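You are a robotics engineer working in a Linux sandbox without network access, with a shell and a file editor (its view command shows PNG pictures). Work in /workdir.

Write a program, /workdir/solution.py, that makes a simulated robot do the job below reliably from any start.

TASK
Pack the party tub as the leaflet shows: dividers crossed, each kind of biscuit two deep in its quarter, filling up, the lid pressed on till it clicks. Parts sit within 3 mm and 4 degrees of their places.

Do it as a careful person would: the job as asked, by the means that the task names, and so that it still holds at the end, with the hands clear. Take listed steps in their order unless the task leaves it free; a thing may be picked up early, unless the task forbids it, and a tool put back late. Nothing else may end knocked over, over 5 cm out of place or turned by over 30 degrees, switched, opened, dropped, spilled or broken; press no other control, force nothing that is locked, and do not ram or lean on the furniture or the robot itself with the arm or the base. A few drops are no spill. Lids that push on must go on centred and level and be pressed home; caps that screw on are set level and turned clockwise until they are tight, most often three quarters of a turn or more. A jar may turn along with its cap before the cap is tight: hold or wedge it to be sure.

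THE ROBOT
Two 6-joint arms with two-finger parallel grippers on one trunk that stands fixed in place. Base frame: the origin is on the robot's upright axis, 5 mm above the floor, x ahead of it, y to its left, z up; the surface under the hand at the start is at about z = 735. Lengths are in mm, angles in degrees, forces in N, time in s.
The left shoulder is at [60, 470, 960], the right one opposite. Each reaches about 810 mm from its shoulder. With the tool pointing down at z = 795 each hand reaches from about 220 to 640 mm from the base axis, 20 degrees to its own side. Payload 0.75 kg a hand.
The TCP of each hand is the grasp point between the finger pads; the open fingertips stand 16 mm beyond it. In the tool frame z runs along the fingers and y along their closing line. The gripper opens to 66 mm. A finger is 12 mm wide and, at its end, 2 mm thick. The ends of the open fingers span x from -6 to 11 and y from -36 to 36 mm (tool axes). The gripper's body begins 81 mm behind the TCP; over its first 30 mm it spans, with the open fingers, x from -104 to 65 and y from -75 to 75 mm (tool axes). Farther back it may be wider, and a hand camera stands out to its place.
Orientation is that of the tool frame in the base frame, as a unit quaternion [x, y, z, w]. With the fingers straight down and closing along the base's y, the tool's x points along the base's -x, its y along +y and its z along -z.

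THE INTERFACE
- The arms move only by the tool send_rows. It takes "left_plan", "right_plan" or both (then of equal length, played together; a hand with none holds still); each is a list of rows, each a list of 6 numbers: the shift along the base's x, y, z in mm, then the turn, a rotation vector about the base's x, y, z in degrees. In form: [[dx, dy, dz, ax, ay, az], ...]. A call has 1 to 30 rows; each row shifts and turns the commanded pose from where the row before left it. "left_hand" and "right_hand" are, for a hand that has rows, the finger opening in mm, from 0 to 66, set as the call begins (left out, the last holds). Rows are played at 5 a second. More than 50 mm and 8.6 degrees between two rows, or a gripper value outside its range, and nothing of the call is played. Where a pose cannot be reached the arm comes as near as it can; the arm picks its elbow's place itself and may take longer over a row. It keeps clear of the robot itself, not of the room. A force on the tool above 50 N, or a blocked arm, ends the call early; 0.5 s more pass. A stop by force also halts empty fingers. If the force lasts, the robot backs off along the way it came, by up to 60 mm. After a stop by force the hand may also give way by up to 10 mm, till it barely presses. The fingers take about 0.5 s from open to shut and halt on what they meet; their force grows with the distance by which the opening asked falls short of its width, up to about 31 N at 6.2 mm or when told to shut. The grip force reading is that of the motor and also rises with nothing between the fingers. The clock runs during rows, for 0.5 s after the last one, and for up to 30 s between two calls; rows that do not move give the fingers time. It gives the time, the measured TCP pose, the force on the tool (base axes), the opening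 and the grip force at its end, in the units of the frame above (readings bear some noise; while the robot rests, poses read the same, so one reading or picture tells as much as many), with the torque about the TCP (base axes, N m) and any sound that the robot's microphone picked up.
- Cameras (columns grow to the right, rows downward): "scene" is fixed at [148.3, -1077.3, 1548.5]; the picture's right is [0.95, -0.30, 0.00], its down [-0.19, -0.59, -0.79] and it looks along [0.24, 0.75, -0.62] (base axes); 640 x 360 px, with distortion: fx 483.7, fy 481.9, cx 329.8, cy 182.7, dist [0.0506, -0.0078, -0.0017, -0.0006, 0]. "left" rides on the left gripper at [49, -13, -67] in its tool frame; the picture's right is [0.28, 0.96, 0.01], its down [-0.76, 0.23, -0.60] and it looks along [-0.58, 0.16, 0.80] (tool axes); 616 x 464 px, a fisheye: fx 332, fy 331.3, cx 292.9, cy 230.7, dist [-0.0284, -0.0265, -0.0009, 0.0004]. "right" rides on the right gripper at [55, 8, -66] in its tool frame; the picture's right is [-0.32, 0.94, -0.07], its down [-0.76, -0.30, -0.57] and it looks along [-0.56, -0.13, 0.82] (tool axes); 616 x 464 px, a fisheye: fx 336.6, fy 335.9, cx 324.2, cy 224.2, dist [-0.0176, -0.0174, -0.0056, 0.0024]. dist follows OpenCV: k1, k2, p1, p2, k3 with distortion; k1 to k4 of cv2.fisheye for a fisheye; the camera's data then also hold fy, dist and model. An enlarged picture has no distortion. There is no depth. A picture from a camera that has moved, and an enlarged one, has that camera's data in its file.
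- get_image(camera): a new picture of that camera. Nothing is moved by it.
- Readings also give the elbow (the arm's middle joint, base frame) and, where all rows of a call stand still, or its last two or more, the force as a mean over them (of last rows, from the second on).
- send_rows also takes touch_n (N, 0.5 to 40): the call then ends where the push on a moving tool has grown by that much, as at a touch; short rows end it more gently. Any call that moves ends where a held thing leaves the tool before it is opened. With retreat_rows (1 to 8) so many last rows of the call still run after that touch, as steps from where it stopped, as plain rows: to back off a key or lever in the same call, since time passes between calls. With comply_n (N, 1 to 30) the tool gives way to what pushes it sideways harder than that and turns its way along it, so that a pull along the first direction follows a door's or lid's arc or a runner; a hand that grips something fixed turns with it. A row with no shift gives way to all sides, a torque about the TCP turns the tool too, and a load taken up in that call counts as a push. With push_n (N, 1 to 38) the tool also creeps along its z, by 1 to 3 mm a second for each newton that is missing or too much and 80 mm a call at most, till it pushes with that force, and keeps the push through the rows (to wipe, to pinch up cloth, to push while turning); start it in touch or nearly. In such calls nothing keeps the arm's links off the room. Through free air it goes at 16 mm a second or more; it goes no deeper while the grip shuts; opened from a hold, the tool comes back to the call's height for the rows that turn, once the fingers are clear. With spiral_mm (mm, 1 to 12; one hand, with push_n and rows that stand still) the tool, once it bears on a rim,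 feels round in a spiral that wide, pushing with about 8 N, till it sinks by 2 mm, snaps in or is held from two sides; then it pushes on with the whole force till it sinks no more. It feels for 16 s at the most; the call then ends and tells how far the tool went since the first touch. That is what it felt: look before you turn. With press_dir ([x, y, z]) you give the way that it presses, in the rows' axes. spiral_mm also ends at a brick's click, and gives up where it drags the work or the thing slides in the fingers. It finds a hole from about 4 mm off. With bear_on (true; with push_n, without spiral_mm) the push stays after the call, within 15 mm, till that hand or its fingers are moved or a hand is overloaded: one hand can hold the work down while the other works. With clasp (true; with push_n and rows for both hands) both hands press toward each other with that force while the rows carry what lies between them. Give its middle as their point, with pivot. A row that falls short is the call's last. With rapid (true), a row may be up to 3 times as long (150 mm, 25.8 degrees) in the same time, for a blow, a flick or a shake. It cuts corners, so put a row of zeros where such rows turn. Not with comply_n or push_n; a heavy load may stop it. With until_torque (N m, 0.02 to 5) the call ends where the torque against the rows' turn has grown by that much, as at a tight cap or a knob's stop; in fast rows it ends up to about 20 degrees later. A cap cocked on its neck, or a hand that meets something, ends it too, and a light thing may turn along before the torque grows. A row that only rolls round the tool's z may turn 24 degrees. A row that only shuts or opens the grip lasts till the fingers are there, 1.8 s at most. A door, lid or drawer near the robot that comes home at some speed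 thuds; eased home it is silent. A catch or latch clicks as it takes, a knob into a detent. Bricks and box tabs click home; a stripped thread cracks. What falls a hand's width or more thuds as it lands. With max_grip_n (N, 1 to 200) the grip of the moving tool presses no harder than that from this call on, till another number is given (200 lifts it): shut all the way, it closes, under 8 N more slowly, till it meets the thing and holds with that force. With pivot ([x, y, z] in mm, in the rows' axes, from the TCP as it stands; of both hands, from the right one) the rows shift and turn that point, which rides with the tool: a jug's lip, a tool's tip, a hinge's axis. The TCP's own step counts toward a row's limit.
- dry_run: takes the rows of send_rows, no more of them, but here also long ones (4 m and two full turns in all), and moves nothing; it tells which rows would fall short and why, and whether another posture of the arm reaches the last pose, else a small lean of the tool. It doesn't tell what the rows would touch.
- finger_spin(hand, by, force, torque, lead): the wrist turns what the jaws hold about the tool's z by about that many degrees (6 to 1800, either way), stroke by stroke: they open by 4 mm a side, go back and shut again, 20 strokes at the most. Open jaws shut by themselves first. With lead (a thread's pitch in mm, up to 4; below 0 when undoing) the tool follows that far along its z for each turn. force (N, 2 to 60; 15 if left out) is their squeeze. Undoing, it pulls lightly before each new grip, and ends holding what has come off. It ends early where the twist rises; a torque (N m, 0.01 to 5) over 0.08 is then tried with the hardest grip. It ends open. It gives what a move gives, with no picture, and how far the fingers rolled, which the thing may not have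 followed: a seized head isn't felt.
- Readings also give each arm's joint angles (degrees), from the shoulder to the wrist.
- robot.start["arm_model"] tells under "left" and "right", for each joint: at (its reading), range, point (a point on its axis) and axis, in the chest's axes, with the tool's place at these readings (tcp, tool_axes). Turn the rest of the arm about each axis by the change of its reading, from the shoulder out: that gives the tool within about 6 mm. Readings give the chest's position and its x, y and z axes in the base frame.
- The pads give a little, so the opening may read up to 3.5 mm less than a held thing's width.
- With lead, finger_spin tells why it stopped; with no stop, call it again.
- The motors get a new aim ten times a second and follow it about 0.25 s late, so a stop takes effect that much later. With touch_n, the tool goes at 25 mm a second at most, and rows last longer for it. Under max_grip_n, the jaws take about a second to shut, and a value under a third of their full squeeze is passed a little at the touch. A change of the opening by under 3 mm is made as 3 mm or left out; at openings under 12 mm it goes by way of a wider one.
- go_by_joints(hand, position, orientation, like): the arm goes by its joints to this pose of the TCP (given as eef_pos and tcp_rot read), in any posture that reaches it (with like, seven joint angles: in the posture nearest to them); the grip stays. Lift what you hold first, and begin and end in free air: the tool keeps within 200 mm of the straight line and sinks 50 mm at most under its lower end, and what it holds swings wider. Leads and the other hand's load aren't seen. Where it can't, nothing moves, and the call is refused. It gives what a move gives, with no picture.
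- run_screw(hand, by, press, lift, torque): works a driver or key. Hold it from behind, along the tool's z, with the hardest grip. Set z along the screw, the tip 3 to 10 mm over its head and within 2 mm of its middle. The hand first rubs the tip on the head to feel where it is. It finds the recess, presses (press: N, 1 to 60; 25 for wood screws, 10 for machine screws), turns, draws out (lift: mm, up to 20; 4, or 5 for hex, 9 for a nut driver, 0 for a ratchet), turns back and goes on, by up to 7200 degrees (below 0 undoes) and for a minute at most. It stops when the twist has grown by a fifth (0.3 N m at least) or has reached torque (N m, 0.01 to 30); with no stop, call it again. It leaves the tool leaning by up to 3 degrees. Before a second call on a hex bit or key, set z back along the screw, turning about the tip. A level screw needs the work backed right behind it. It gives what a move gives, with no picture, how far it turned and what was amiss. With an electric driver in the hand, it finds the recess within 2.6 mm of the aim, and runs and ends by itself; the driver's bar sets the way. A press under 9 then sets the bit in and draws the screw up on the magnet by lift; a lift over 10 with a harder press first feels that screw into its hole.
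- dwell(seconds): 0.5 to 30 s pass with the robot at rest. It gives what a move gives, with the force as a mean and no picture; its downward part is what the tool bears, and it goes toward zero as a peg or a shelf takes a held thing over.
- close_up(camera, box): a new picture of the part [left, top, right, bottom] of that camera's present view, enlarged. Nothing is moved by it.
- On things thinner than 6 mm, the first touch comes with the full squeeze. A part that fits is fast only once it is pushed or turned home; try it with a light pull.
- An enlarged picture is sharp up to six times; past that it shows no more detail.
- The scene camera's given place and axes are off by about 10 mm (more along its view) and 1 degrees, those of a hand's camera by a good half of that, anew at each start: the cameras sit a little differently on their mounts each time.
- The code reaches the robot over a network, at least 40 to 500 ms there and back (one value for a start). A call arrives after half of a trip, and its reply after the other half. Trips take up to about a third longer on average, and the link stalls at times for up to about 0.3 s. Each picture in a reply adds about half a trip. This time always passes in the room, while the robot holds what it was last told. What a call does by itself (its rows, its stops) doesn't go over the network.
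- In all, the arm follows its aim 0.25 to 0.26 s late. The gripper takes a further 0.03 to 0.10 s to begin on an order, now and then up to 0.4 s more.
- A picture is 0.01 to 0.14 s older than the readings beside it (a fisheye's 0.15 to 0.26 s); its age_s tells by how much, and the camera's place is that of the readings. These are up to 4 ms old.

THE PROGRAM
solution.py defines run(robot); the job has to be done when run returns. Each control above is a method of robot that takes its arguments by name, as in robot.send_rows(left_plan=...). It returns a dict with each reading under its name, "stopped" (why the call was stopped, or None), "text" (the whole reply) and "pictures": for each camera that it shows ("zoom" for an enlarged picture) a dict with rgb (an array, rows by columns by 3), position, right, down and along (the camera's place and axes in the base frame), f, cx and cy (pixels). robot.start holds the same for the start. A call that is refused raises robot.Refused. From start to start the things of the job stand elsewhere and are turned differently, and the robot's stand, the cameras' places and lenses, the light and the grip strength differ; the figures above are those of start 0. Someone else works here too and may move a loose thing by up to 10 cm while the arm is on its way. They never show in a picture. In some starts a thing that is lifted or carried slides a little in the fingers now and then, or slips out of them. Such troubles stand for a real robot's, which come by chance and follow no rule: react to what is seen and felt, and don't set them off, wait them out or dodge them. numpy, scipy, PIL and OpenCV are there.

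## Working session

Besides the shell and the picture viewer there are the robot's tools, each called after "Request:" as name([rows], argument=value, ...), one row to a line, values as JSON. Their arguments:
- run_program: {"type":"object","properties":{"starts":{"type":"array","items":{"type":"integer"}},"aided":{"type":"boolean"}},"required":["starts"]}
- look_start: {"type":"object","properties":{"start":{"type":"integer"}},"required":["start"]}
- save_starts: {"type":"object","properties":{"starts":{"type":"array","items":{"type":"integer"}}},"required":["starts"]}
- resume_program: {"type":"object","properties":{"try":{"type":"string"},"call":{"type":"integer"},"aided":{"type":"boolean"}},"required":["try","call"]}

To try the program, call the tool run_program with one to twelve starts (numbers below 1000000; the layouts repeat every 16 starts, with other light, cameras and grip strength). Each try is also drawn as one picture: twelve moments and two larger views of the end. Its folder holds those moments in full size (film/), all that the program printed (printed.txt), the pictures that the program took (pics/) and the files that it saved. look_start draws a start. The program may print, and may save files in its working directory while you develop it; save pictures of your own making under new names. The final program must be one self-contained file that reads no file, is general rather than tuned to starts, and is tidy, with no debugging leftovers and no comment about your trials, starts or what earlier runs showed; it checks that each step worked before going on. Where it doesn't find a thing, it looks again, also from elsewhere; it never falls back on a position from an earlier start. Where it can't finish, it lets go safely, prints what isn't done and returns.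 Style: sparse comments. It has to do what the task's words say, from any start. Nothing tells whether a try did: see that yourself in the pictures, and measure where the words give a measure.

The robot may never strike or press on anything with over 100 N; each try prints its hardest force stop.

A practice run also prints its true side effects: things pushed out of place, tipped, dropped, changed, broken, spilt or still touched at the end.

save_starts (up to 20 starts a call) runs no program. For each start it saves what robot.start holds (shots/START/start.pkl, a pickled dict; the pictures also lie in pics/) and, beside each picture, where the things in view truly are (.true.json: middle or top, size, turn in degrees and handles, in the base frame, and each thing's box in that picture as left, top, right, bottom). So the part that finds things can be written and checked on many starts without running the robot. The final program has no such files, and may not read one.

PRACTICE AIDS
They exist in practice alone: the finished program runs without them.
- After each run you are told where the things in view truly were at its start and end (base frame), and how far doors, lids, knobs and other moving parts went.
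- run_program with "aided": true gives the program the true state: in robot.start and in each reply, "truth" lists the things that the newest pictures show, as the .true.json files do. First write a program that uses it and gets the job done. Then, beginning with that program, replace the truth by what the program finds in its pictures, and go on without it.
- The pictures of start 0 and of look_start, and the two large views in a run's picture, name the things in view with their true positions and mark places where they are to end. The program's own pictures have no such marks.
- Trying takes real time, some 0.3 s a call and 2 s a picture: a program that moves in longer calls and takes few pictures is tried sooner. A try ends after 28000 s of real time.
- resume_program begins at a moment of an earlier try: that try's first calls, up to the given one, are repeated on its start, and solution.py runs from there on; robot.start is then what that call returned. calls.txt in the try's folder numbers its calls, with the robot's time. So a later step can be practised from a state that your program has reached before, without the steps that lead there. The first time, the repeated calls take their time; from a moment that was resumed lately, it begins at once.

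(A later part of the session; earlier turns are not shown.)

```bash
                    options += [(cost + 40 * abs(across) + abs(back) + 2 * high + 11 - wider,
                                 R, back * R[:, 0] + (depth - high) * R[:, 2], 2 * radius + wider)
                                for back, high, wider in ((0, 0, 11), (0, 1.5, 5), (-4, 1.5, 5), (4, 1.5, 5))]
                elif abs(across) > 0.94:
                    edge = (5 - radius) * unit(R[:, 2] - along * normal)
                    options.append((cost + 300 * (1 - abs(across)), R, edge + 5 * R[:, 2], 22))

        def surcharge(R, offset, opening):
            T = tips_at(R, middle + offset)
            return arm.barrier(T, T @ frame(p=-24 * UP)) or self.squeeze(T, opening, name)

        return cheapest(options, surcharge, f"the {name}")

    def take_biscuit(self, arm, name, R, offset, opening):
        eyes, k = self.eyes, self.world.scale
        inside = eyes.in_tub(self.place(name))
        plain = not inside and tilt_of(self.world.pose(name)) < 15

        def grasp(distance):
            return tips_at(R, self.place(name, BISCUIT_MIDDLE) + offset - distance * R[:, 2])

        self.travel(arm, grasp(24 if plain else 45), within=2, opening=opening if opening > 30 else 50)
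        view = eyes.look(arm.side)
        if inside:
            eyes.track_tub(view, self.fitted)
        if not eyes.track(view, name) and plain:
            eyes.notice_biscuits(view)
            raise Failed(f"the {name} has moved")
        arm.go(grasp(11 if plain else 26), within=1.3, step=6, opening=opening)
        arm.go(grasp(0), within=1.4, upright=0.8, step=4)
        if opening > 30:
            self.close_on(arm, name, SOFT_GRIP, 2 * k * BISCUIT_RADIUS + np.array([-7, 4]), spread(1.5, 1, 2, 1), BISCUIT_MIDDLE)
        else:
            self.close_on(arm, name, SOFT_GRIP, (7, 19), spread(2, 2, 2, 2), BISCUIT_MIDDLE, UP)
        eyes.loose.remove(name)
        eyes.things[name] = biscuit(kind_of(name))
        self.rise(arm)

    def set_down(self, giver):
        """Sets the held biscuit down, as nearly filling up as can be, where its packer gets a good hold of it."""
        world, eyes, name = self.world, self.eyes, giver.held
        taker = self.packers(self.order.index(kind_of(name)))[0][0]
        others = np.array([self.place(other) for other in eyes.loose] + [self.place("lid")])
        spots = []
        for cost, spot in self.spots:
            spot = self.on_table(*spot)
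            gap = min(norm((others - spot)[:, :2]).min() - 2 * BISCUIT_RADIUS * world.scale,
                      abs(apply(inverse(world.pose("tub")), spot)[:2]).max() - (TUB_HALF + 30) * world.scale)
            if gap > 4:
                stretch = [max(norm((spot - SHOULDERS[arm.side])[:2]) - 560, 0) for arm in (giver, taker)]
                spots.append((cost + max(16 - gap, 0) + stretch[0] / 4 + stretch[1] / 2 + max(280 - spot[0], 0) / 3
                              + norm(spot - SHOULDERS[taker.side]) / 30, spot))
        spots.sort(key=lambda pair: pair[0])

        def rest(spot, heading, lean, roll, height):
            R, held = pointing(heading, lean, roll), world.pose(name, giver.side)
            depth = BISCUIT_HEIGHT / 2 * abs(R[2] @ held[:3, 2]) + BISCUIT_RADIUS * norm(R[:2] @ held[:3, 2])
            return frame(R, spot + (depth * world.scale + height) * UP - R @ apply(held, BISCUIT_MIDDLE * world.scale))

        def surcharge(*plan):
            return giver.barrier(rest(*plan, 0), rest(*plan, 40)) or self.squeeze(rest(*plan, 1), giver.opening + 9, name)

        leans = []
        for lean, roll in itertools.product(range(-48, 52, 3), (0, -20, 20, -36, 36)):
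            tilt = angle_between(pointing(0, lean, roll)[2], world.pose(name, giver.side)[:3, 2])
            # up to about 100 degrees it stands on its rim, beyond that it falls on its face
            leans.append((min(tilt ** 2 / 12, 1.5 * tilt) + lean ** 2 / 100 + abs(roll) / 2 if tilt < 99 else 500 - tilt, lean, roll))
        plan = cheapest([(cost + more + abs(turn) / 45, spot, giver.bearing(spot) + turn, lean, roll)
                         for cost, spot in spots[:8] + spots[8::len(spots) // 24 + 1]
                         for more, lean, roll in sorted(leans)[:16] for turn in range(-150, 181, 30)],
                        surcharge, "a clear spot on the table")
        self.travel(giver, rest(*plan, 25), within=2.5)
        eyes.track_held(eyes.look(giver.side), giver)
        giver.go(rest(*plan, 8), within=2, upright=1, step=8)
        giver.go(rest(*plan, 1.5), step=3)
        tilt, giver.held = tilt_of(world.pose(name)), None
        world.link(name, "table", frame(p=plan[0] - self.on_table(0, 0)), spread(4, 2, 1, 1))
        eyes.loose.add(name)
        if tilt > 25:
            self.note_loss(name)
        giver.grip(giver.opening + 9)
        giver.go(giver.pose @ frame(p=-24 * UP), step=8)
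        self.rise(giver)

    def fetch_biscuit(self, quarter):
        """Takes a biscuit for a quarter, if possible with an arm that can also seat it."""
        eyes, kind, packers = self.eyes, self.order[quarter], self.packers(quarter)
        packer, least = packers[0]
        if not eyes.of_kind(kind):
            self.lost = f"{kind} biscuit {next(eyes.serial)}", self.place("tub", (0, 220, 15))
            return
        name = min(eyes.of_kind(kind), key=lambda name: (tilt_of(self.world.pose(name)) < 15,
                                                         norm(self.place(name) - SHOULDERS[packer.side])))
        needs = {arm: self.least_pitch(arm, self.place(name)) for arm in self.arms.values()}
        direct = [(arm, pitch) for arm, pitch in packers if max(needs[arm] - 6, pitch) <= least + 3]
        arm, pitch = min(direct or [(arm, 3) for arm in needs], key=lambda pair: needs[pair[0]] + pair[1])
        view = None
        if tilt_of(self.world.pose(name)) < 15:
            self.aim(arm, self.place(name, BISCUIT_MIDDLE), 180)
            view = eyes.look(arm.side)
            if name not in eyes.notice_biscuits(view) and not (name in eyes.loose and eyes.track(view, name)):
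                eyes.loose.discard(name)
                raise Failed(f"the {name} has moved")
        self.take_biscuit(arm, name, *self.biscuit_hold(arm, name, view, pitch))

    def deliver_biscuit(self, arm):
        """Seats the held biscuit in its quarter, or sets it down if this hold or this arm won't do."""
        world, name = self.world, arm.held
        quarter = self.order.index(kind_of(name))
        layer = len(self.stacks[quarter])
        plan = self.quarter_plan(arm, quarter, world.pose(name, arm.side)[:3, 2])
        if not plan or plan[0] > self.packers(quarter)[0][1] + 9 or layer > min(map(len, self.stacks)):
            return self.set_down(arm)
        wider = 4.5 + 2 * layer

        def seat(height, roll=0):
            R = pointing(yaw_of(world.pose("tub")) + plan[1], plan[0], roll)
            middle = BISCUIT_MIDDLE * world.scale
            return frame(R, self.biscuit_seat(quarter) + height * UP + middle - R @ apply(world.pose(name, arm.side), middle))

        def surcharge(height, roll):
            return arm.barrier(seat(height, roll)) + 20 * (self.room(seat(height, roll), arm.opening + wider) < 0.5)

        self.hover(arm, lambda: seat(58 - 12 * layer))
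        # the fingers get deeper if they lean away from the wall, which is higher than the divider
        low, roll = cheapest([(height + abs(roll) / 3, height, roll) for height in np.arange(2, 10, 0.5)
                              for roll in range(-5, 6)], surcharge, "the tub's floor")
        arm.go(seat(low + 14, roll), seat(low + 8, roll), within=1.5, step=10)
        self.watch(arm)
        arm.go(seat(low, roll), within=0.9, lever=20, upright=0.35, step=3)
        world.link(name, "tub", frame(p=apply(inverse(world.pose("tub")), self.biscuit_seat(quarter))), spread(0, 0.5, 1, 1))
        self.stacks[quarter].append(name)
        self.unchecked.add(quarter)
        self.let_go(arm, wider)

    def check_quarter(self, quarter):
        """Measures the top biscuit of a quarter, and strikes it off the stack if it is out of place."""
        stack = self.stacks[quarter]
        if stack:
            name = stack[-1]
            self.world.fade(name, 1.0, spread(3.5, 0, 0, 0))
            if name not in self.look_into_tub(self.last_used, QUARTERS[quarter] * 0.7):
                return self.note_loss(stack.pop())
            if norm((self.place(name) - self.biscuit_seat(quarter))[:2]) > BISCUIT_TOLERANCE:
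                return self.eyes.loose.add(stack.pop())
        self.unchecked.remove(quarter)

    # ------------------------------------------------------------ stray biscuits

    def find_stray(self):
        """Finds the lost biscuit, however it lies: near where it was lost, or else anywhere on the table."""
        eyes, (name, where), tried = self.eyes, self.lost, []
        kind = kind_of(name)
        known = eyes.of_kind(kind) + self.stacks[self.order.index(kind)]
        arm = self.nearest_arm(where)
        self.aim(arm, where, 260, pitch=-15)
        for view, _ in itertools.chain([(eyes.look(arm.side), None)], self.tour()):
            eyes.track(view, "tub")
            centre, radius = (self.world.pose(view.camera)[:3, 3], 200) if tried else (where, 130)
            for point in [*eyes.blobs([view], kind, known, centre, radius, np.array([15.0])), where]:
                if all(norm(point - other) > 25 for other in tried):
                    tried.append(point)
                    if self.inspect_stray(name, known, point):
                        self.lost = None
                        return
        raise Failed(f"the {name} was not found")

    def inspect_stray(self, name, known, point):
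        """Looks at a point from three sides, and enters the biscuit if it is there."""
        world, eyes, arm, views = self.world, self.eyes, self.nearest_arm(point), []
        if self.least_pitch(arm, point + [30, 0, 0]) > 36:
            return False
        tub = world.pose("tub")
        slants = ring(0.5, -1, 3)
        if eyes.in_tub(point, 10):
            # through the clear walls, as the dividers would be in the way
            slants = np.array([[0, 0, -1], [-0.55, 0, -1], [0, -0.55, -1]]) * np.sign(apply(inverse(tub), point))
        for number, slant in enumerate(slants):
            self.peek(arm, point, tub[:3, :3] @ unit(slant))
            view = eyes.look(arm.side)
            if eyes.in_tub(point, 60):
                world.fade("tub", 1.0, spread(2, 0, 0, 1) * (number == 0))
                eyes.track_tub(view, self.fitted)
            views.append(eyes.pin(view, f"viewpoint {number}"))
        T = eyes.fit_stray(views, kind_of(name), known, point)
        if T is None:
            return False
        parent = "tub" if eyes.in_tub(T[:3, 3]) else "table"
        world.link(name, parent, inverse(world.pose(parent)) @ T, spread(1.0 if parent == "tub" else 6, 1.0, 2, 2))
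        eyes.things[name] = biscuit(kind_of(name), "any" if parent == "tub" else "colour")
        eyes.loose.add(name)
        return True

    def drag(self, name, shift):
        """Slides a biscuit along under the shut fingertips, which bear on it lightly."""
        eyes, normal = self.eyes, self.world.pose(name)[:3, 2]
        top = self.place(name, BISCUIT_MIDDLE)
        if abs(normal[2]) < 0.6:
            top += BISCUIT_RADIUS * self.world.scale * unit(UP - normal[2] * normal)

        def touch(heading, lean, ahead):
            poses = (tips_at(pointing(heading, lean), top + ahead * unit(shift) + z * UP) for z in np.arange(18, -12, -0.25))
            return next((T for T in poses if eyes.biscuit_gap(name, apply(T, fingers)) < 0), None)

        def surcharge(arm, heading, lean, ahead):
            rough = tips_at(pointing(heading, lean), top)
            T = None if arm.barrier(shifted(rough, 45 * UP), shifted(rough, shift)) else touch(heading, lean, ahead)
            return np.inf if T is None else self.squeeze(T, 0, name) + self.squeeze(shifted(T, shift), 0, name)

        fingers = finger_points(0)
        arm, *plan = cheapest([(abs(lean) + abs(turn) / 30 + ahead + 5 * (arm is not self.last_used),
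                                arm, arm.bearing(top) + turn, lean, ahead) for arm in self.arms.values()
                               for lean in range(-20, 26, 5) for turn in range(-90, 91, 30) for ahead in (0, 4, 8)],
                              surcharge, f"the top of the {name}")
        T = touch(*plan)
        self.travel(arm, shifted(T, 45 * UP), opening=0)
        eyes.track_tub(eyes.look(arm.side), self.contents() + [name])
        T = touch(*plan) if touch(*plan) is not None else T
        arm.go(shifted(T, 7 * UP), within=1.2, upright=1, step=8)
        arm.go(shifted(T, -2.5 * UP), step=1.5, in_touch=True)
        T = shifted(T, np.r_[(arm.tips - apply(T, FINGERTIP))[:2], -2.5])
        # the soft joints make the tips fall short by a little
        arm.go(T, shifted(T, shift + 1.2 * unit(shift)), step=2, in_touch=True)
        self.rise(arm)

    def sort_out(self, name):
        """Takes one step with a biscuit that lies wrongly in the tub: slides it home, takes it out or frees it."""
        world, middle = self.world, self.place(name, BISCUIT_MIDDLE)
        quarter = min(range(4), key=lambda quarter: norm((self.biscuit_seat(quarter) - middle)[:2]))
        shift = (self.biscuit_seat(quarter) - middle) * [1, 1, 0]
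        self.unchecked.add(quarter)
        if (self.order[quarter] == kind_of(name) and not self.stacks[quarter] and tilt_of(world.pose(name)) < 8
                and self.place(name)[2] < self.biscuit_seat(quarter)[2] + 5):
            if norm(shift) > BISCUIT_TOLERANCE - 0.5:
                self.drag(name, shift)
            world.link(name, "tub", frame(p=apply(inverse(world.pose("tub")), self.biscuit_seat(quarter))), spread(0, 0.5, 1, 1))
            self.eyes.things[name] = biscuit(kind_of(name))
            self.eyes.loose.remove(name)
            self.stacks[quarter].append(name)
            return
        for arm, pitch in self.packers(quarter):
            try:
                hold = self.biscuit_hold(arm, name, None, pitch)
            except Failed:
                continue
            return self.take_biscuit(arm, name, *hold)
        self.drag(name, shift if abs(world.pose(name)[2, 2]) > 0.98 else 9 * unit(shift))
        self.note_loss(name)

    def strays(self):
        """The biscuits that lie wrongly in the tub, from the top down."""
        return sorted((name for name in self.eyes.loose if self.eyes.in_tub(self.place(name, BISCUIT_MIDDLE))),
                      key=lambda name: -self.place(name, BISCUIT_MIDDLE)[2])

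    def pack_biscuits(self):
        for _ in range(70):
            arm, quarter = self.holder(), min(range(4), key=lambda quarter: len(self.stacks[quarter]))
            if arm and (self.lost or self.strays()):
                self.set_down(arm)
            elif self.lost:
                self.find_stray()
            elif self.strays():
                self.sort_out(self.strays()[0])
            elif self.unchecked:
                self.check_quarter(min(self.unchecked))
            elif arm:
                self.deliver_biscuit(arm)
            elif len(self.stacks[quarter]) < 2:
                self.fetch_biscuit(quarter)
            else:
                return
        raise Failed("the biscuits do not stay in their places")

    # ------------------------------------------------------------ the lid

    def lid_seat(self, turn, height=0.0):
        return self.world.pose("tub") @ frame(rot_z(turn), (LID_SEAT * self.world.scale + height) * UP)

    def take_lid(self):
        world, arm = self.world, self.right
        self.locate(arm, "lid")
        options = []
        for heading, pitch, turn in itertools.product(range(0, 360, 15), range(0, 31, 5), range(0, 360, 90)):
            hold = tips_at(pointing(heading, pitch), (16 * world.scale + pitch / 10) * UP)
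            options.append((pitch + abs(wrap(heading, 90)) / 10, hold, turn))
        hold, self.flip = cheapest(
            options, lambda T, turn: self.effort(arm, world.pose("lid") @ T, self.lid_seat(turn) @ T), "the lid")

        def grasp(height):
            return world.pose("lid") @ shifted(hold, height * UP)

        self.travel(arm, grasp(40), within=2, opening=46)
        if not self.eyes.track(self.eyes.look(arm.side), "lid"):
            raise Failed("the lid has moved")
        arm.go(grasp(22), within=2)
        arm.go(grasp(0), within=1.3, step=6)
        self.close_on(arm, "lid", FULL_GRIP, (17, 33), [1, 0.5, 1.3, 0.5, 0.6, 1])
        for stack in self.stacks:
            self.eyes.things[stack[-1]] = biscuit(kind_of(stack[-1]), "any")
        self.lift(arm, np.array([1.0, 0, 0]))
        return arm

    def set_lid(self):
        world = self.world
        arm = self.holder() or self.take_lid()

        def seat(height):
            return self.lid_seat(self.flip, height) @ inverse(world.pose("lid", arm.side))

        self.hover(arm, lambda: seat(60), lever=80)
        self.hover(arm, lambda: seat(20), lever=80)
        arm.clicked = False
        arm.go(seat(11), within=1.1, lever=80, upright=0.3, step=3)
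        arm.go(seat(2.5), step=2)
        world.link("lid", "tub", inverse(world.pose("tub")) @ self.lid_seat(self.flip, 2), spread(3, 3, 2, 2))
        self.eyes.things["lid"] = FALLEN_LID
        self.let_go(arm, 18)

    def lid_is_square(self):
        """Measures the lid against the parts seen through it. Tells whether it lies centred and level."""
        arm, eyes = self.right, self.eyes
        self.aim(arm, self.place("lid", 20 * UP), 165, pitch=-10)
        self.world.fade("tub", 1.0, spread(3, 0, 0, 1))
        self.world.fade("lid", 1.0, spread(2, 2, 1, 1))
        view = eyes.look(arm.side)
        seen = eyes.track(view, "lid", start=self.world.pose("lid"))
        view.hidden += eyes.patch(view, "lid")
        seen = seen and eyes.track_tub(view, self.contents(), False)
        error = difference(self.world.pose("lid"), self.lid_seat(self.flip))
        return seen and norm(error[:2]) < 2.5 and abs(error[3:]).max() < 1.7

    def press_lid(self):
        arm = self.right
        knob = self.place("lid", (0, 0, KNOB_TOP))
        R = pointing(arm.bearing(knob), self.least_pitch(arm, knob))
        self.travel(arm, tips_at(R, knob + 25 * UP), opening=0)
        arm.go(tips_at(R, knob + 10 * UP), within=1.5)
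        arm.go(tips_at(R, knob), step=2)
        for force in (8, 14, 20, 25, 30, 34, 38, 41):
            arm.press(force)
            if arm.clicked:
                break
        arm.press(0)
        arm.go(shifted(arm.pose, 10 * UP), shifted(arm.pose, 80 * UP), step=10)

    def close_tub(self):
        if not (self.right.clicked and self.world.links["lid"][0] == "tub"):
            self.set_lid()
        for _ in range(2):
            if not self.lid_is_square() and not self.right.clicked:
                raise Failed("the lid lies askew on the tub")
            self.press_lid()
            if self.right.clicked:
                return
        raise Failed("the lid did not click")

    # ------------------------------------------------------------ the whole

    def recover(self):
        """Gets the hands clear after a step has failed, and notes what can no longer be trusted."""
        arm = self.holder()
        if arm and arm.grip(0) < 0.8:
            self.note_loss(arm.held)
            arm.held = None
            if self.eyes.in_tub(arm.tips, 60):
                self.unchecked = set(range(4))
        elif arm:
            self.fumbles += 1
            if self.fumbles > 1 and arm.held not in SLOTS:
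                self.put_down(arm)
        elif "tub" in self.eyes.things and self.strays() and not self.lost:
            self.note_loss(self.strays()[0])
        for arm in self.arms.values():
            self.rise(arm)

    def withdraw(self):
        if self.holder():
            self.put_down(self.holder())
        for arm in self.arms.values():
            self.park(arm)


def run(robot):
    job = Job(robot)

    def attempt(label, step, tries):
        for count in range(tries):
            try:
                if count:
                    job.recover()
                step()
                return True
            except (Failed, robot.Refused) as problem:
                print(f"{label}: {problem}")
        return False

    steps = [("look the table over", job.survey, 2), ("find clear spots", job.find_clear_spots, 2),
             ("read the leaflet", job.read_leaflet, 2), ("cross the dividers", job.cross_dividers, 8),
             ("pack the biscuits", job.pack_biscuits, 12), ("press the lid on", job.close_tub, 8)]
    while steps and attempt(*steps[0]):
        del steps[0]
    attempt("clear the hands", job.withdraw, 3)
    if steps:
        print("Not done:", "; ".join(label for label, _, _ in steps))
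P
python3 - <<'P'
import sys; sys.path.insert(0,'/workdir/tools')
from ed import *
f='/workdir/src/h_job.py'
sub(f,'        self.lost = None\n        self.last','        self.lost = []\n        self.last')
sub(f,'self.lost = name, self.on_table(*where[:2], 15)','self.lost.append((name, self.on_table(*where[:2], 15)))')
sub(f,'''            self.set_down(arm)
            self.note_loss(name)
''','''            self.set_down(arm)
''')
sub(f,'        if tilt > 25:\n','        if tilt > 25 or self.fumbles:\n')
sub(f,'self.lost = f"{kind} biscuit {next(eyes.serial)}", self.place("tub", (0, 220, 15))','self.lost.append((f"{kind} biscuit {next(eyes.serial)}", self.place("tub", (0, 220, 15))))')
sub(f,'self.eyes, self.lost, []','self.eyes, self.lost[-1], []')
sub(f,'                        self.lost = None\n','                        self.lost.pop()\n')
sub(f,'''        arm = self.nearest_arm(where)
''','''        if len(known) > 1:
            self.lost.pop()
            return
        arm = self.nearest_arm(where)
''')
# the drag follows the newest estimate of the biscuit
between(f,'''        eyes, normal = self.eyes, self.world.pose(name)[:3, 2]''','''        def surcharge(arm, heading''','''        eyes, normal, fingers = self.eyes, self.world.pose(name)[:3, 2], finger_points(0)
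        uphill = BISCUIT_RADIUS * self.world.scale * unit(UP - normal[2] * normal) * (abs(normal[2]) < 0.6)
        origin, top = self.place(name), self.place(name, BISCUIT_MIDDLE) + uphill

        def touch(heading, lean, ahead):
            poses = (tips_at(pointing(heading, lean), top + ahead * unit(shift) + z * UP) for z in np.arange(18, -12, -0.25))
            return next((T for T in poses if eyes.biscuit_gap(name, apply(T, fingers)) < 0), None)

''')
sub(f,'        fingers = finger_points(0)\n        arm,','        arm,')
sub(f,'T = touch(*plan) if touch(*plan) is not None else T','T = shifted(T, self.place(name) - origin)')
sub(f,'''    def biscuit_seat(self, quarter, layer=None):
        layer = len(self.stacks[quarter]) if layer is None else layer
        return self.place("tub", [*QUARTERS[quarter], TUB_FLOOR + layer * BISCUIT_HEIGHT])
''','''    def biscuit_seat(self, quarter):
        """Where the next biscuit of a quarter goes."""
        return self.place("tub", [*QUARTERS[quarter], TUB_FLOOR + len(self.stacks[quarter]) * BISCUIT_HEIGHT])

    def stack(self, name, quarter):
        """Enters a biscuit as seated, subject to a check."""
        seat = apply(inverse(self.world.pose("tub")), self.biscuit_seat(quarter))
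        self.world.link(name, "tub", frame(p=seat), spread(0, 0.5, 1, 1))
        self.eyes.things[name] = biscuit(kind_of(name))
        self.eyes.loose.discard(name)
        self.stacks[quarter].append(name)
        self.unchecked.add(quarter)
''')
between(f,'''        world.link(name, "tub", frame(p=apply(inverse(world.pose("tub")), self.biscuit_seat(quarter)))''','''        self.let_go(arm, wider)''','''        self.stack(name, quarter)
''')
between(f,'''            world.link(name, "tub", frame(p=apply(inverse(world.pose("tub")), self.biscuit_seat(quarter)))''','''        for arm, pitch in self.packers''','''            return self.stack(name, quarter)
''')
f='/workdir/dev/trace.py'
sub(f,"'free','look','round')","'free','look','round','deliver','fetch','sort','drag','put','note','close')")
between(f,'_e0=Job.lid_error','_h0=','''_e0=Job.lid_is_square
def _e(s):
    ok=_e0(s); T={t['name']:t for t in TRUTH['now'] or []}; r=difference(s.world.pose("lid"), s.lid_seat(s.flip))
    say('   LID est',ok,r,'| true',*([np.subtract(T['tub lid']['centre'],T['party tub']['centre'])-[0,0,32.1*s.world.scale],wrap(T['tub lid']['yaw']-T['party tub']['yaw'],90),T['tub lid']['tilt']] if 'tub lid' in T and 'party tub' in T else [])); return ok
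Job.lid_is_square=_e
_i0=Job.inspect_stray
def _i(s,name,known,point):
    r=_i0(s,name,known,point); T=TRUTH['now'] or []; tub=[t for t in T if t['name']=='party tub']; B=inverse(s.world.pose('tub'))
    tr=(lambda c:(np.array(c)-[*tub[0]['centre'][:2],tub[0]['foot_top_z'][0]])@rot_z(wrap(tub[0]['yaw'],90))) if tub else lambda c:apply(B,c)
    e=apply(B,s.place(name,BISCUIT_MIDDLE) if r else point); t=min([t for t in T if t['name'].startswith(name[:4])],key=lambda t:norm(tr(t['centre'])-e),default=None)
    say('   STRAY',name[:4],r,e,f'tilt {tilt_of(s.world.pose(name)):.0f}' if r else '','| true',*([tr(t['centre']),t['tilt']] if t else [])); return r
Job.inspect_stray=_i
_s0=Eyes.fit_stray
def _s(s,views,kind,*a):
    QUIET[0]=2; T=_s0(s,views,kind,*a); QUIET[0]=0
    if T is not None:
        for v in views:
            for P,c in((ring(20.65,0,24),(255,0,0)),(np.r_[ring(20.65,12,24),ring(9,12,10)],(255,255,0))): _dots(v.im,v.project(apply(inverse(s.world.pose(v.camera))@T,P*s.world.scale)),c)
    return T
Eyes.fit_stray=_s
''')
sub(f,"    h=view.camera.split()[0];","    if QUIET[0]==2: return _a0(s,view,name,f)\n    h=view.camera.split()[0];")
sub(f,"def _c(s,arm,name,*a):","def _c(s,arm,name,*a,**k):")
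sub(f,"_c0(s,arm,name,*a)","_c0(s,arm,name,*a,**k)")
f='/workdir/tools/resume.py'
sub(f,"e.loose=S['loose']","e.loose=set(S['loose'])")
P
cd /workdir; tools/build.sh dev/trace.py; python3 -m pyflakes solution.py 2>&1 | head
```

```text
2208 solution.py
python3.13: No module named pyflakes
```

Request:
run_program(starts=[33,34,35], aided=true)

```text
start 33: the program ran to its end; ended at 269 s after 162 calls; force stops 0; side effects: tub divider was dropped, not set down; picture: runs/022_start33/film.png
truly, at the start (base frame, mm): party tub middle [401.0, -345.0, 760.0], turned -95.0 degrees; tub divider middle [297.0, -692.0, 761.0], turned 157.0 degrees; tub divider middle [296.0, -741.0, 761.0], turned 157.0 degrees; pandan biscuit middle [369.0, 54.0, 745.0], turned -62.0 degrees; pandan biscuit middle [418.0, -16.0, 745.0], turned 78.0 degrees; chocolate biscuit middle [352.0, -188.0, 745.0], turned -126.0 degrees; chocolate biscuit middle [436.0, -118.0, 745.0], turned 88.0 degrees; strawberry biscuit middle [368.0, -119.0, 745.0], turned 99.0 degrees; strawberry biscuit middle [437.0, 56.0, 745.0], turned 148.0 degrees; butter biscuit middle [348.0, -25.0, 745.0], turned -80.0 degrees; butter biscuit middle [437.0, -181.0, 745.0], turned 164.0 degrees; tub lid middle [319.0, -558.0, 760.0], turned 2.0 degrees; biscuit tray middle [394.0, -69.0, 740.0], turned -90.0 degrees; lid board middle [326.0, -624.0, 746.0], turned -113.0 degrees; lower bearing block middle [542.0, 63.0, 745.0], turned -49.0 degrees; lower bearing block middle [561.0, 150.0, 745.0], turned -45.0 degrees
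truly, at the end (base frame, mm): party tub middle [401.0, -345.0, 760.0], turned -95.0 degrees; tub divider middle [284.0, -715.0, 752.0], turned 157.0 degrees; tub divider middle [295.0, -743.0, 761.0], turned 157.0 degrees; pandan biscuit middle [369.0, 54.0, 745.0], turned -62.0 degrees; pandan biscuit middle [418.0, -16.0, 745.0], turned 78.0 degrees; chocolate biscuit middle [352.0, -188.0, 745.0], turned -126.0 degrees; chocolate biscuit middle [436.0, -118.0, 745.0], turned 88.0 degrees; strawberry biscuit middle [368.0, -119.0, 745.0], turned 99.0 degrees; strawberry biscuit middle [437.0, 56.0, 745.0], turned 148.0 degrees; butter biscuit middle [348.0, -25.0, 745.0], turned -80.0 degrees; butter biscuit middle [437.0, -181.0, 745.0], turned 164.0 degrees; tub lid middle [319.0, -558.0, 760.0], turned 2.0 degrees; lid board middle [326.0, -625.0, 746.0], turned -113.0 degrees; handwheel roller middle [694.0, 496.0, 772.0], turned -107.0 degrees
[40] cross the dividers: the right arm was stopped: stopped in row 12 (right hand): the held thing left the tool
[57] cross the dividers: the lower divider was not found
[73] cross the dividers: the lower divider was not found
[85] cross the dividers: the lower divider was not found
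[105] cross the dividers: the lower divider was not found
[125] cross the dividers: the lower divider was not found
[145] cross the dividers: the lower divider was not found
[161] cross the dividers: the lower divider was not found
[162] Not done: cross the dividers; pack the biscuits; press the lid on

start 34: the program ran to its end; ended at 702 s after 376 calls; force stops 0; side effects: none; picture: runs/022_start34/film.png
truly, at the start (base frame, mm): party tub middle [314.0, -282.0, 756.0], turned -96.0 degrees; tub divider middle [251.0, -602.0, 758.0], turned 170.0 degrees; tub divider middle [228.0, -672.0, 758.0], turned 171.0 degrees; pandan biscuit middle [259.0, 87.0, 743.0], turned -112.0 degrees; pandan biscuit middle [286.0, 142.0, 743.0], turned -69.0 degrees; chocolate biscuit middle [300.0, 1.0, 743.0], turned -131.0 degrees; chocolate biscuit middle [261.0, -45.0, 743.0], turned -129.0 degrees; strawberry biscuit middle [242.0, 31.0, 743.0], turned 127.0 degrees; strawberry biscuit middle [313.0, 56.0, 743.0], turned -144.0 degrees; butter biscuit middle [353.0, 145.0, 743.0], turned 74.0 degrees; butter biscuit middle [199.0, -48.0, 743.0], turned 100.0 degrees; tub lid middle [252.0, -474.0, 757.0], turned -107.0 degrees; biscuit tray middle [271.0, 53.0, 738.0], turned -112.0 degrees; lid board middle [247.0, -549.0, 743.0], turned -99.0 degrees; lower bearing block middle [417.0, 98.0, 742.0], turned -45.0 degrees; middle bearing block middle [501.0, 119.0, 755.0], turned -96.0 degrees
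truly, at the end (base frame, mm): party tub middle [312.0, -285.0, 756.0], turned -95.0 degrees; tub divider middle [311.0, -284.0, 754.0], turned -95.0 degrees; tub divider middle [312.0, -284.0, 754.0], turned 175.0 degrees; pandan biscuit middle [355.0, -249.0, 755.0], turned 66.0 degrees; pandan biscuit middle [355.0, -250.0, 743.0], turned -134.0 degrees; chocolate biscuit middle [347.0, -326.0, 755.0], turned -131.0 degrees; chocolate biscuit middle [347.0, -326.0, 743.0], turned 157.0 degrees; strawberry biscuit middle [268.0, -320.0, 743.0], turned 83.0 degrees; strawberry biscuit middle [270.0, -320.0, 755.0], turned -85.0 degrees; butter biscuit middle [277.0, -240.0, 743.0], turned 24.0 degrees; butter biscuit middle [275.0, -241.0, 755.0], turned -103.0 degrees; tub lid middle [312.0, -285.0, 789.0], turned -5.0 degrees; lid board middle [247.0, -547.0, 743.0], turned -99.0 degrees; lower bearing block middle [434.0, 239.0, 742.0], turned -59.0 degrees; middle bearing block middle [509.0, 216.0, 755.0], turned -79.0 degrees; party tub leaflet middle [671.0, -240.0, 865.0], turned -97.0 degrees
[190] pack the biscuits: the pandan biscuit 6 has moved

start 35: the program ran to its end; ended at 339 s after 202 calls; force stops 0; side effects: none; picture: runs/022_start35/film.png
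truly, at the start (base frame, mm): party tub middle [486.0, -114.0, 769.0], turned -84.0 degrees; tub divider middle [628.0, -431.0, 771.0], turned -163.0 degrees; tub divider middle [663.0, -468.0, 771.0], turned -136.0 degrees; chocolate biscuit middle [433.0, 33.0, 757.0], turned 94.0 degrees; chocolate biscuit middle [332.0, 154.0, 757.0], turned -49.0 degrees; pandan biscuit middle [431.0, 150.0, 757.0], turned 166.0 degrees; pandan biscuit middle [410.0, 84.0, 757.0], turned -93.0 degrees; strawberry biscuit middle [399.0, 249.0, 757.0], turned -66.0 degrees; strawberry biscuit middle [347.0, 101.0, 757.0], turned -86.0 degrees; butter biscuit middle [334.0, 217.0, 757.0], turned 6.0 degrees; butter biscuit middle [342.0, 6.0, 757.0], turned -169.0 degrees; tub lid middle [576.0, -302.0, 770.0], turned -21.0 degrees; biscuit tray middle [382.0, 133.0, 752.0], turned -84.0 degrees; lower bearing block middle [508.0, 288.0, 757.0], turned -56.0 degrees; lower bearing block middle [461.0, 365.0, 757.0], turned -35.0 degrees
truly, at the end (base frame, mm): party tub middle [490.0, -112.0, 769.0], turned -83.0 degrees; tub divider middle [491.0, -112.0, 767.0], turned -83.0 degrees; tub divider middle [667.0, -465.0, 771.0], turned -137.0 degrees; chocolate biscuit middle [433.0, 33.0, 757.0], turned 94.0 degrees; chocolate biscuit middle [332.0, 154.0, 757.0], turned -49.0 degrees; pandan biscuit middle [431.0, 150.0, 757.0], turned 166.0 degrees; pandan biscuit middle [410.0, 84.0, 757.0], turned -93.0 degrees; strawberry biscuit middle [399.0, 249.0, 757.0], turned -66.0 degrees; strawberry biscuit middle [347.0, 101.0, 757.0], turned -86.0 degrees; butter biscuit middle [334.0, 217.0, 757.0], turned 6.0 degrees; butter biscuit middle [342.0, 6.0, 757.0], turned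 -169.0 degrees; tub lid middle [577.0, -303.0, 770.0], turned -22.0 degrees; lower bearing block middle [461.0, 365.0, 757.0], turned -35.0 degrees; middle bearing block middle [528.0, 437.0, 769.0], turned -78.0 degrees; lower bearing block middle [508.0, 288.0, 757.0], turned -56.0 degrees; handwheel roller middle [397.0, 759.0, 785.0], turned -66.0 degrees
[90] cross the dividers: the upper divider stuck on its way down
[105] cross the dividers: the right arm did not get to its place
[120] cross the dividers: the right arm did not get to its place
[135] cross the dividers: the right arm did not get to its place
[150] cross the dividers: the right arm did not get to its place
[165] cross the dividers: the right arm did not get to its place
[180] cross the dividers: the right arm did not get to its place
[195] cross the dividers: the right arm did not get to its place
[202] Not done: cross the dividers; pack the biscuits; press the lid on
```

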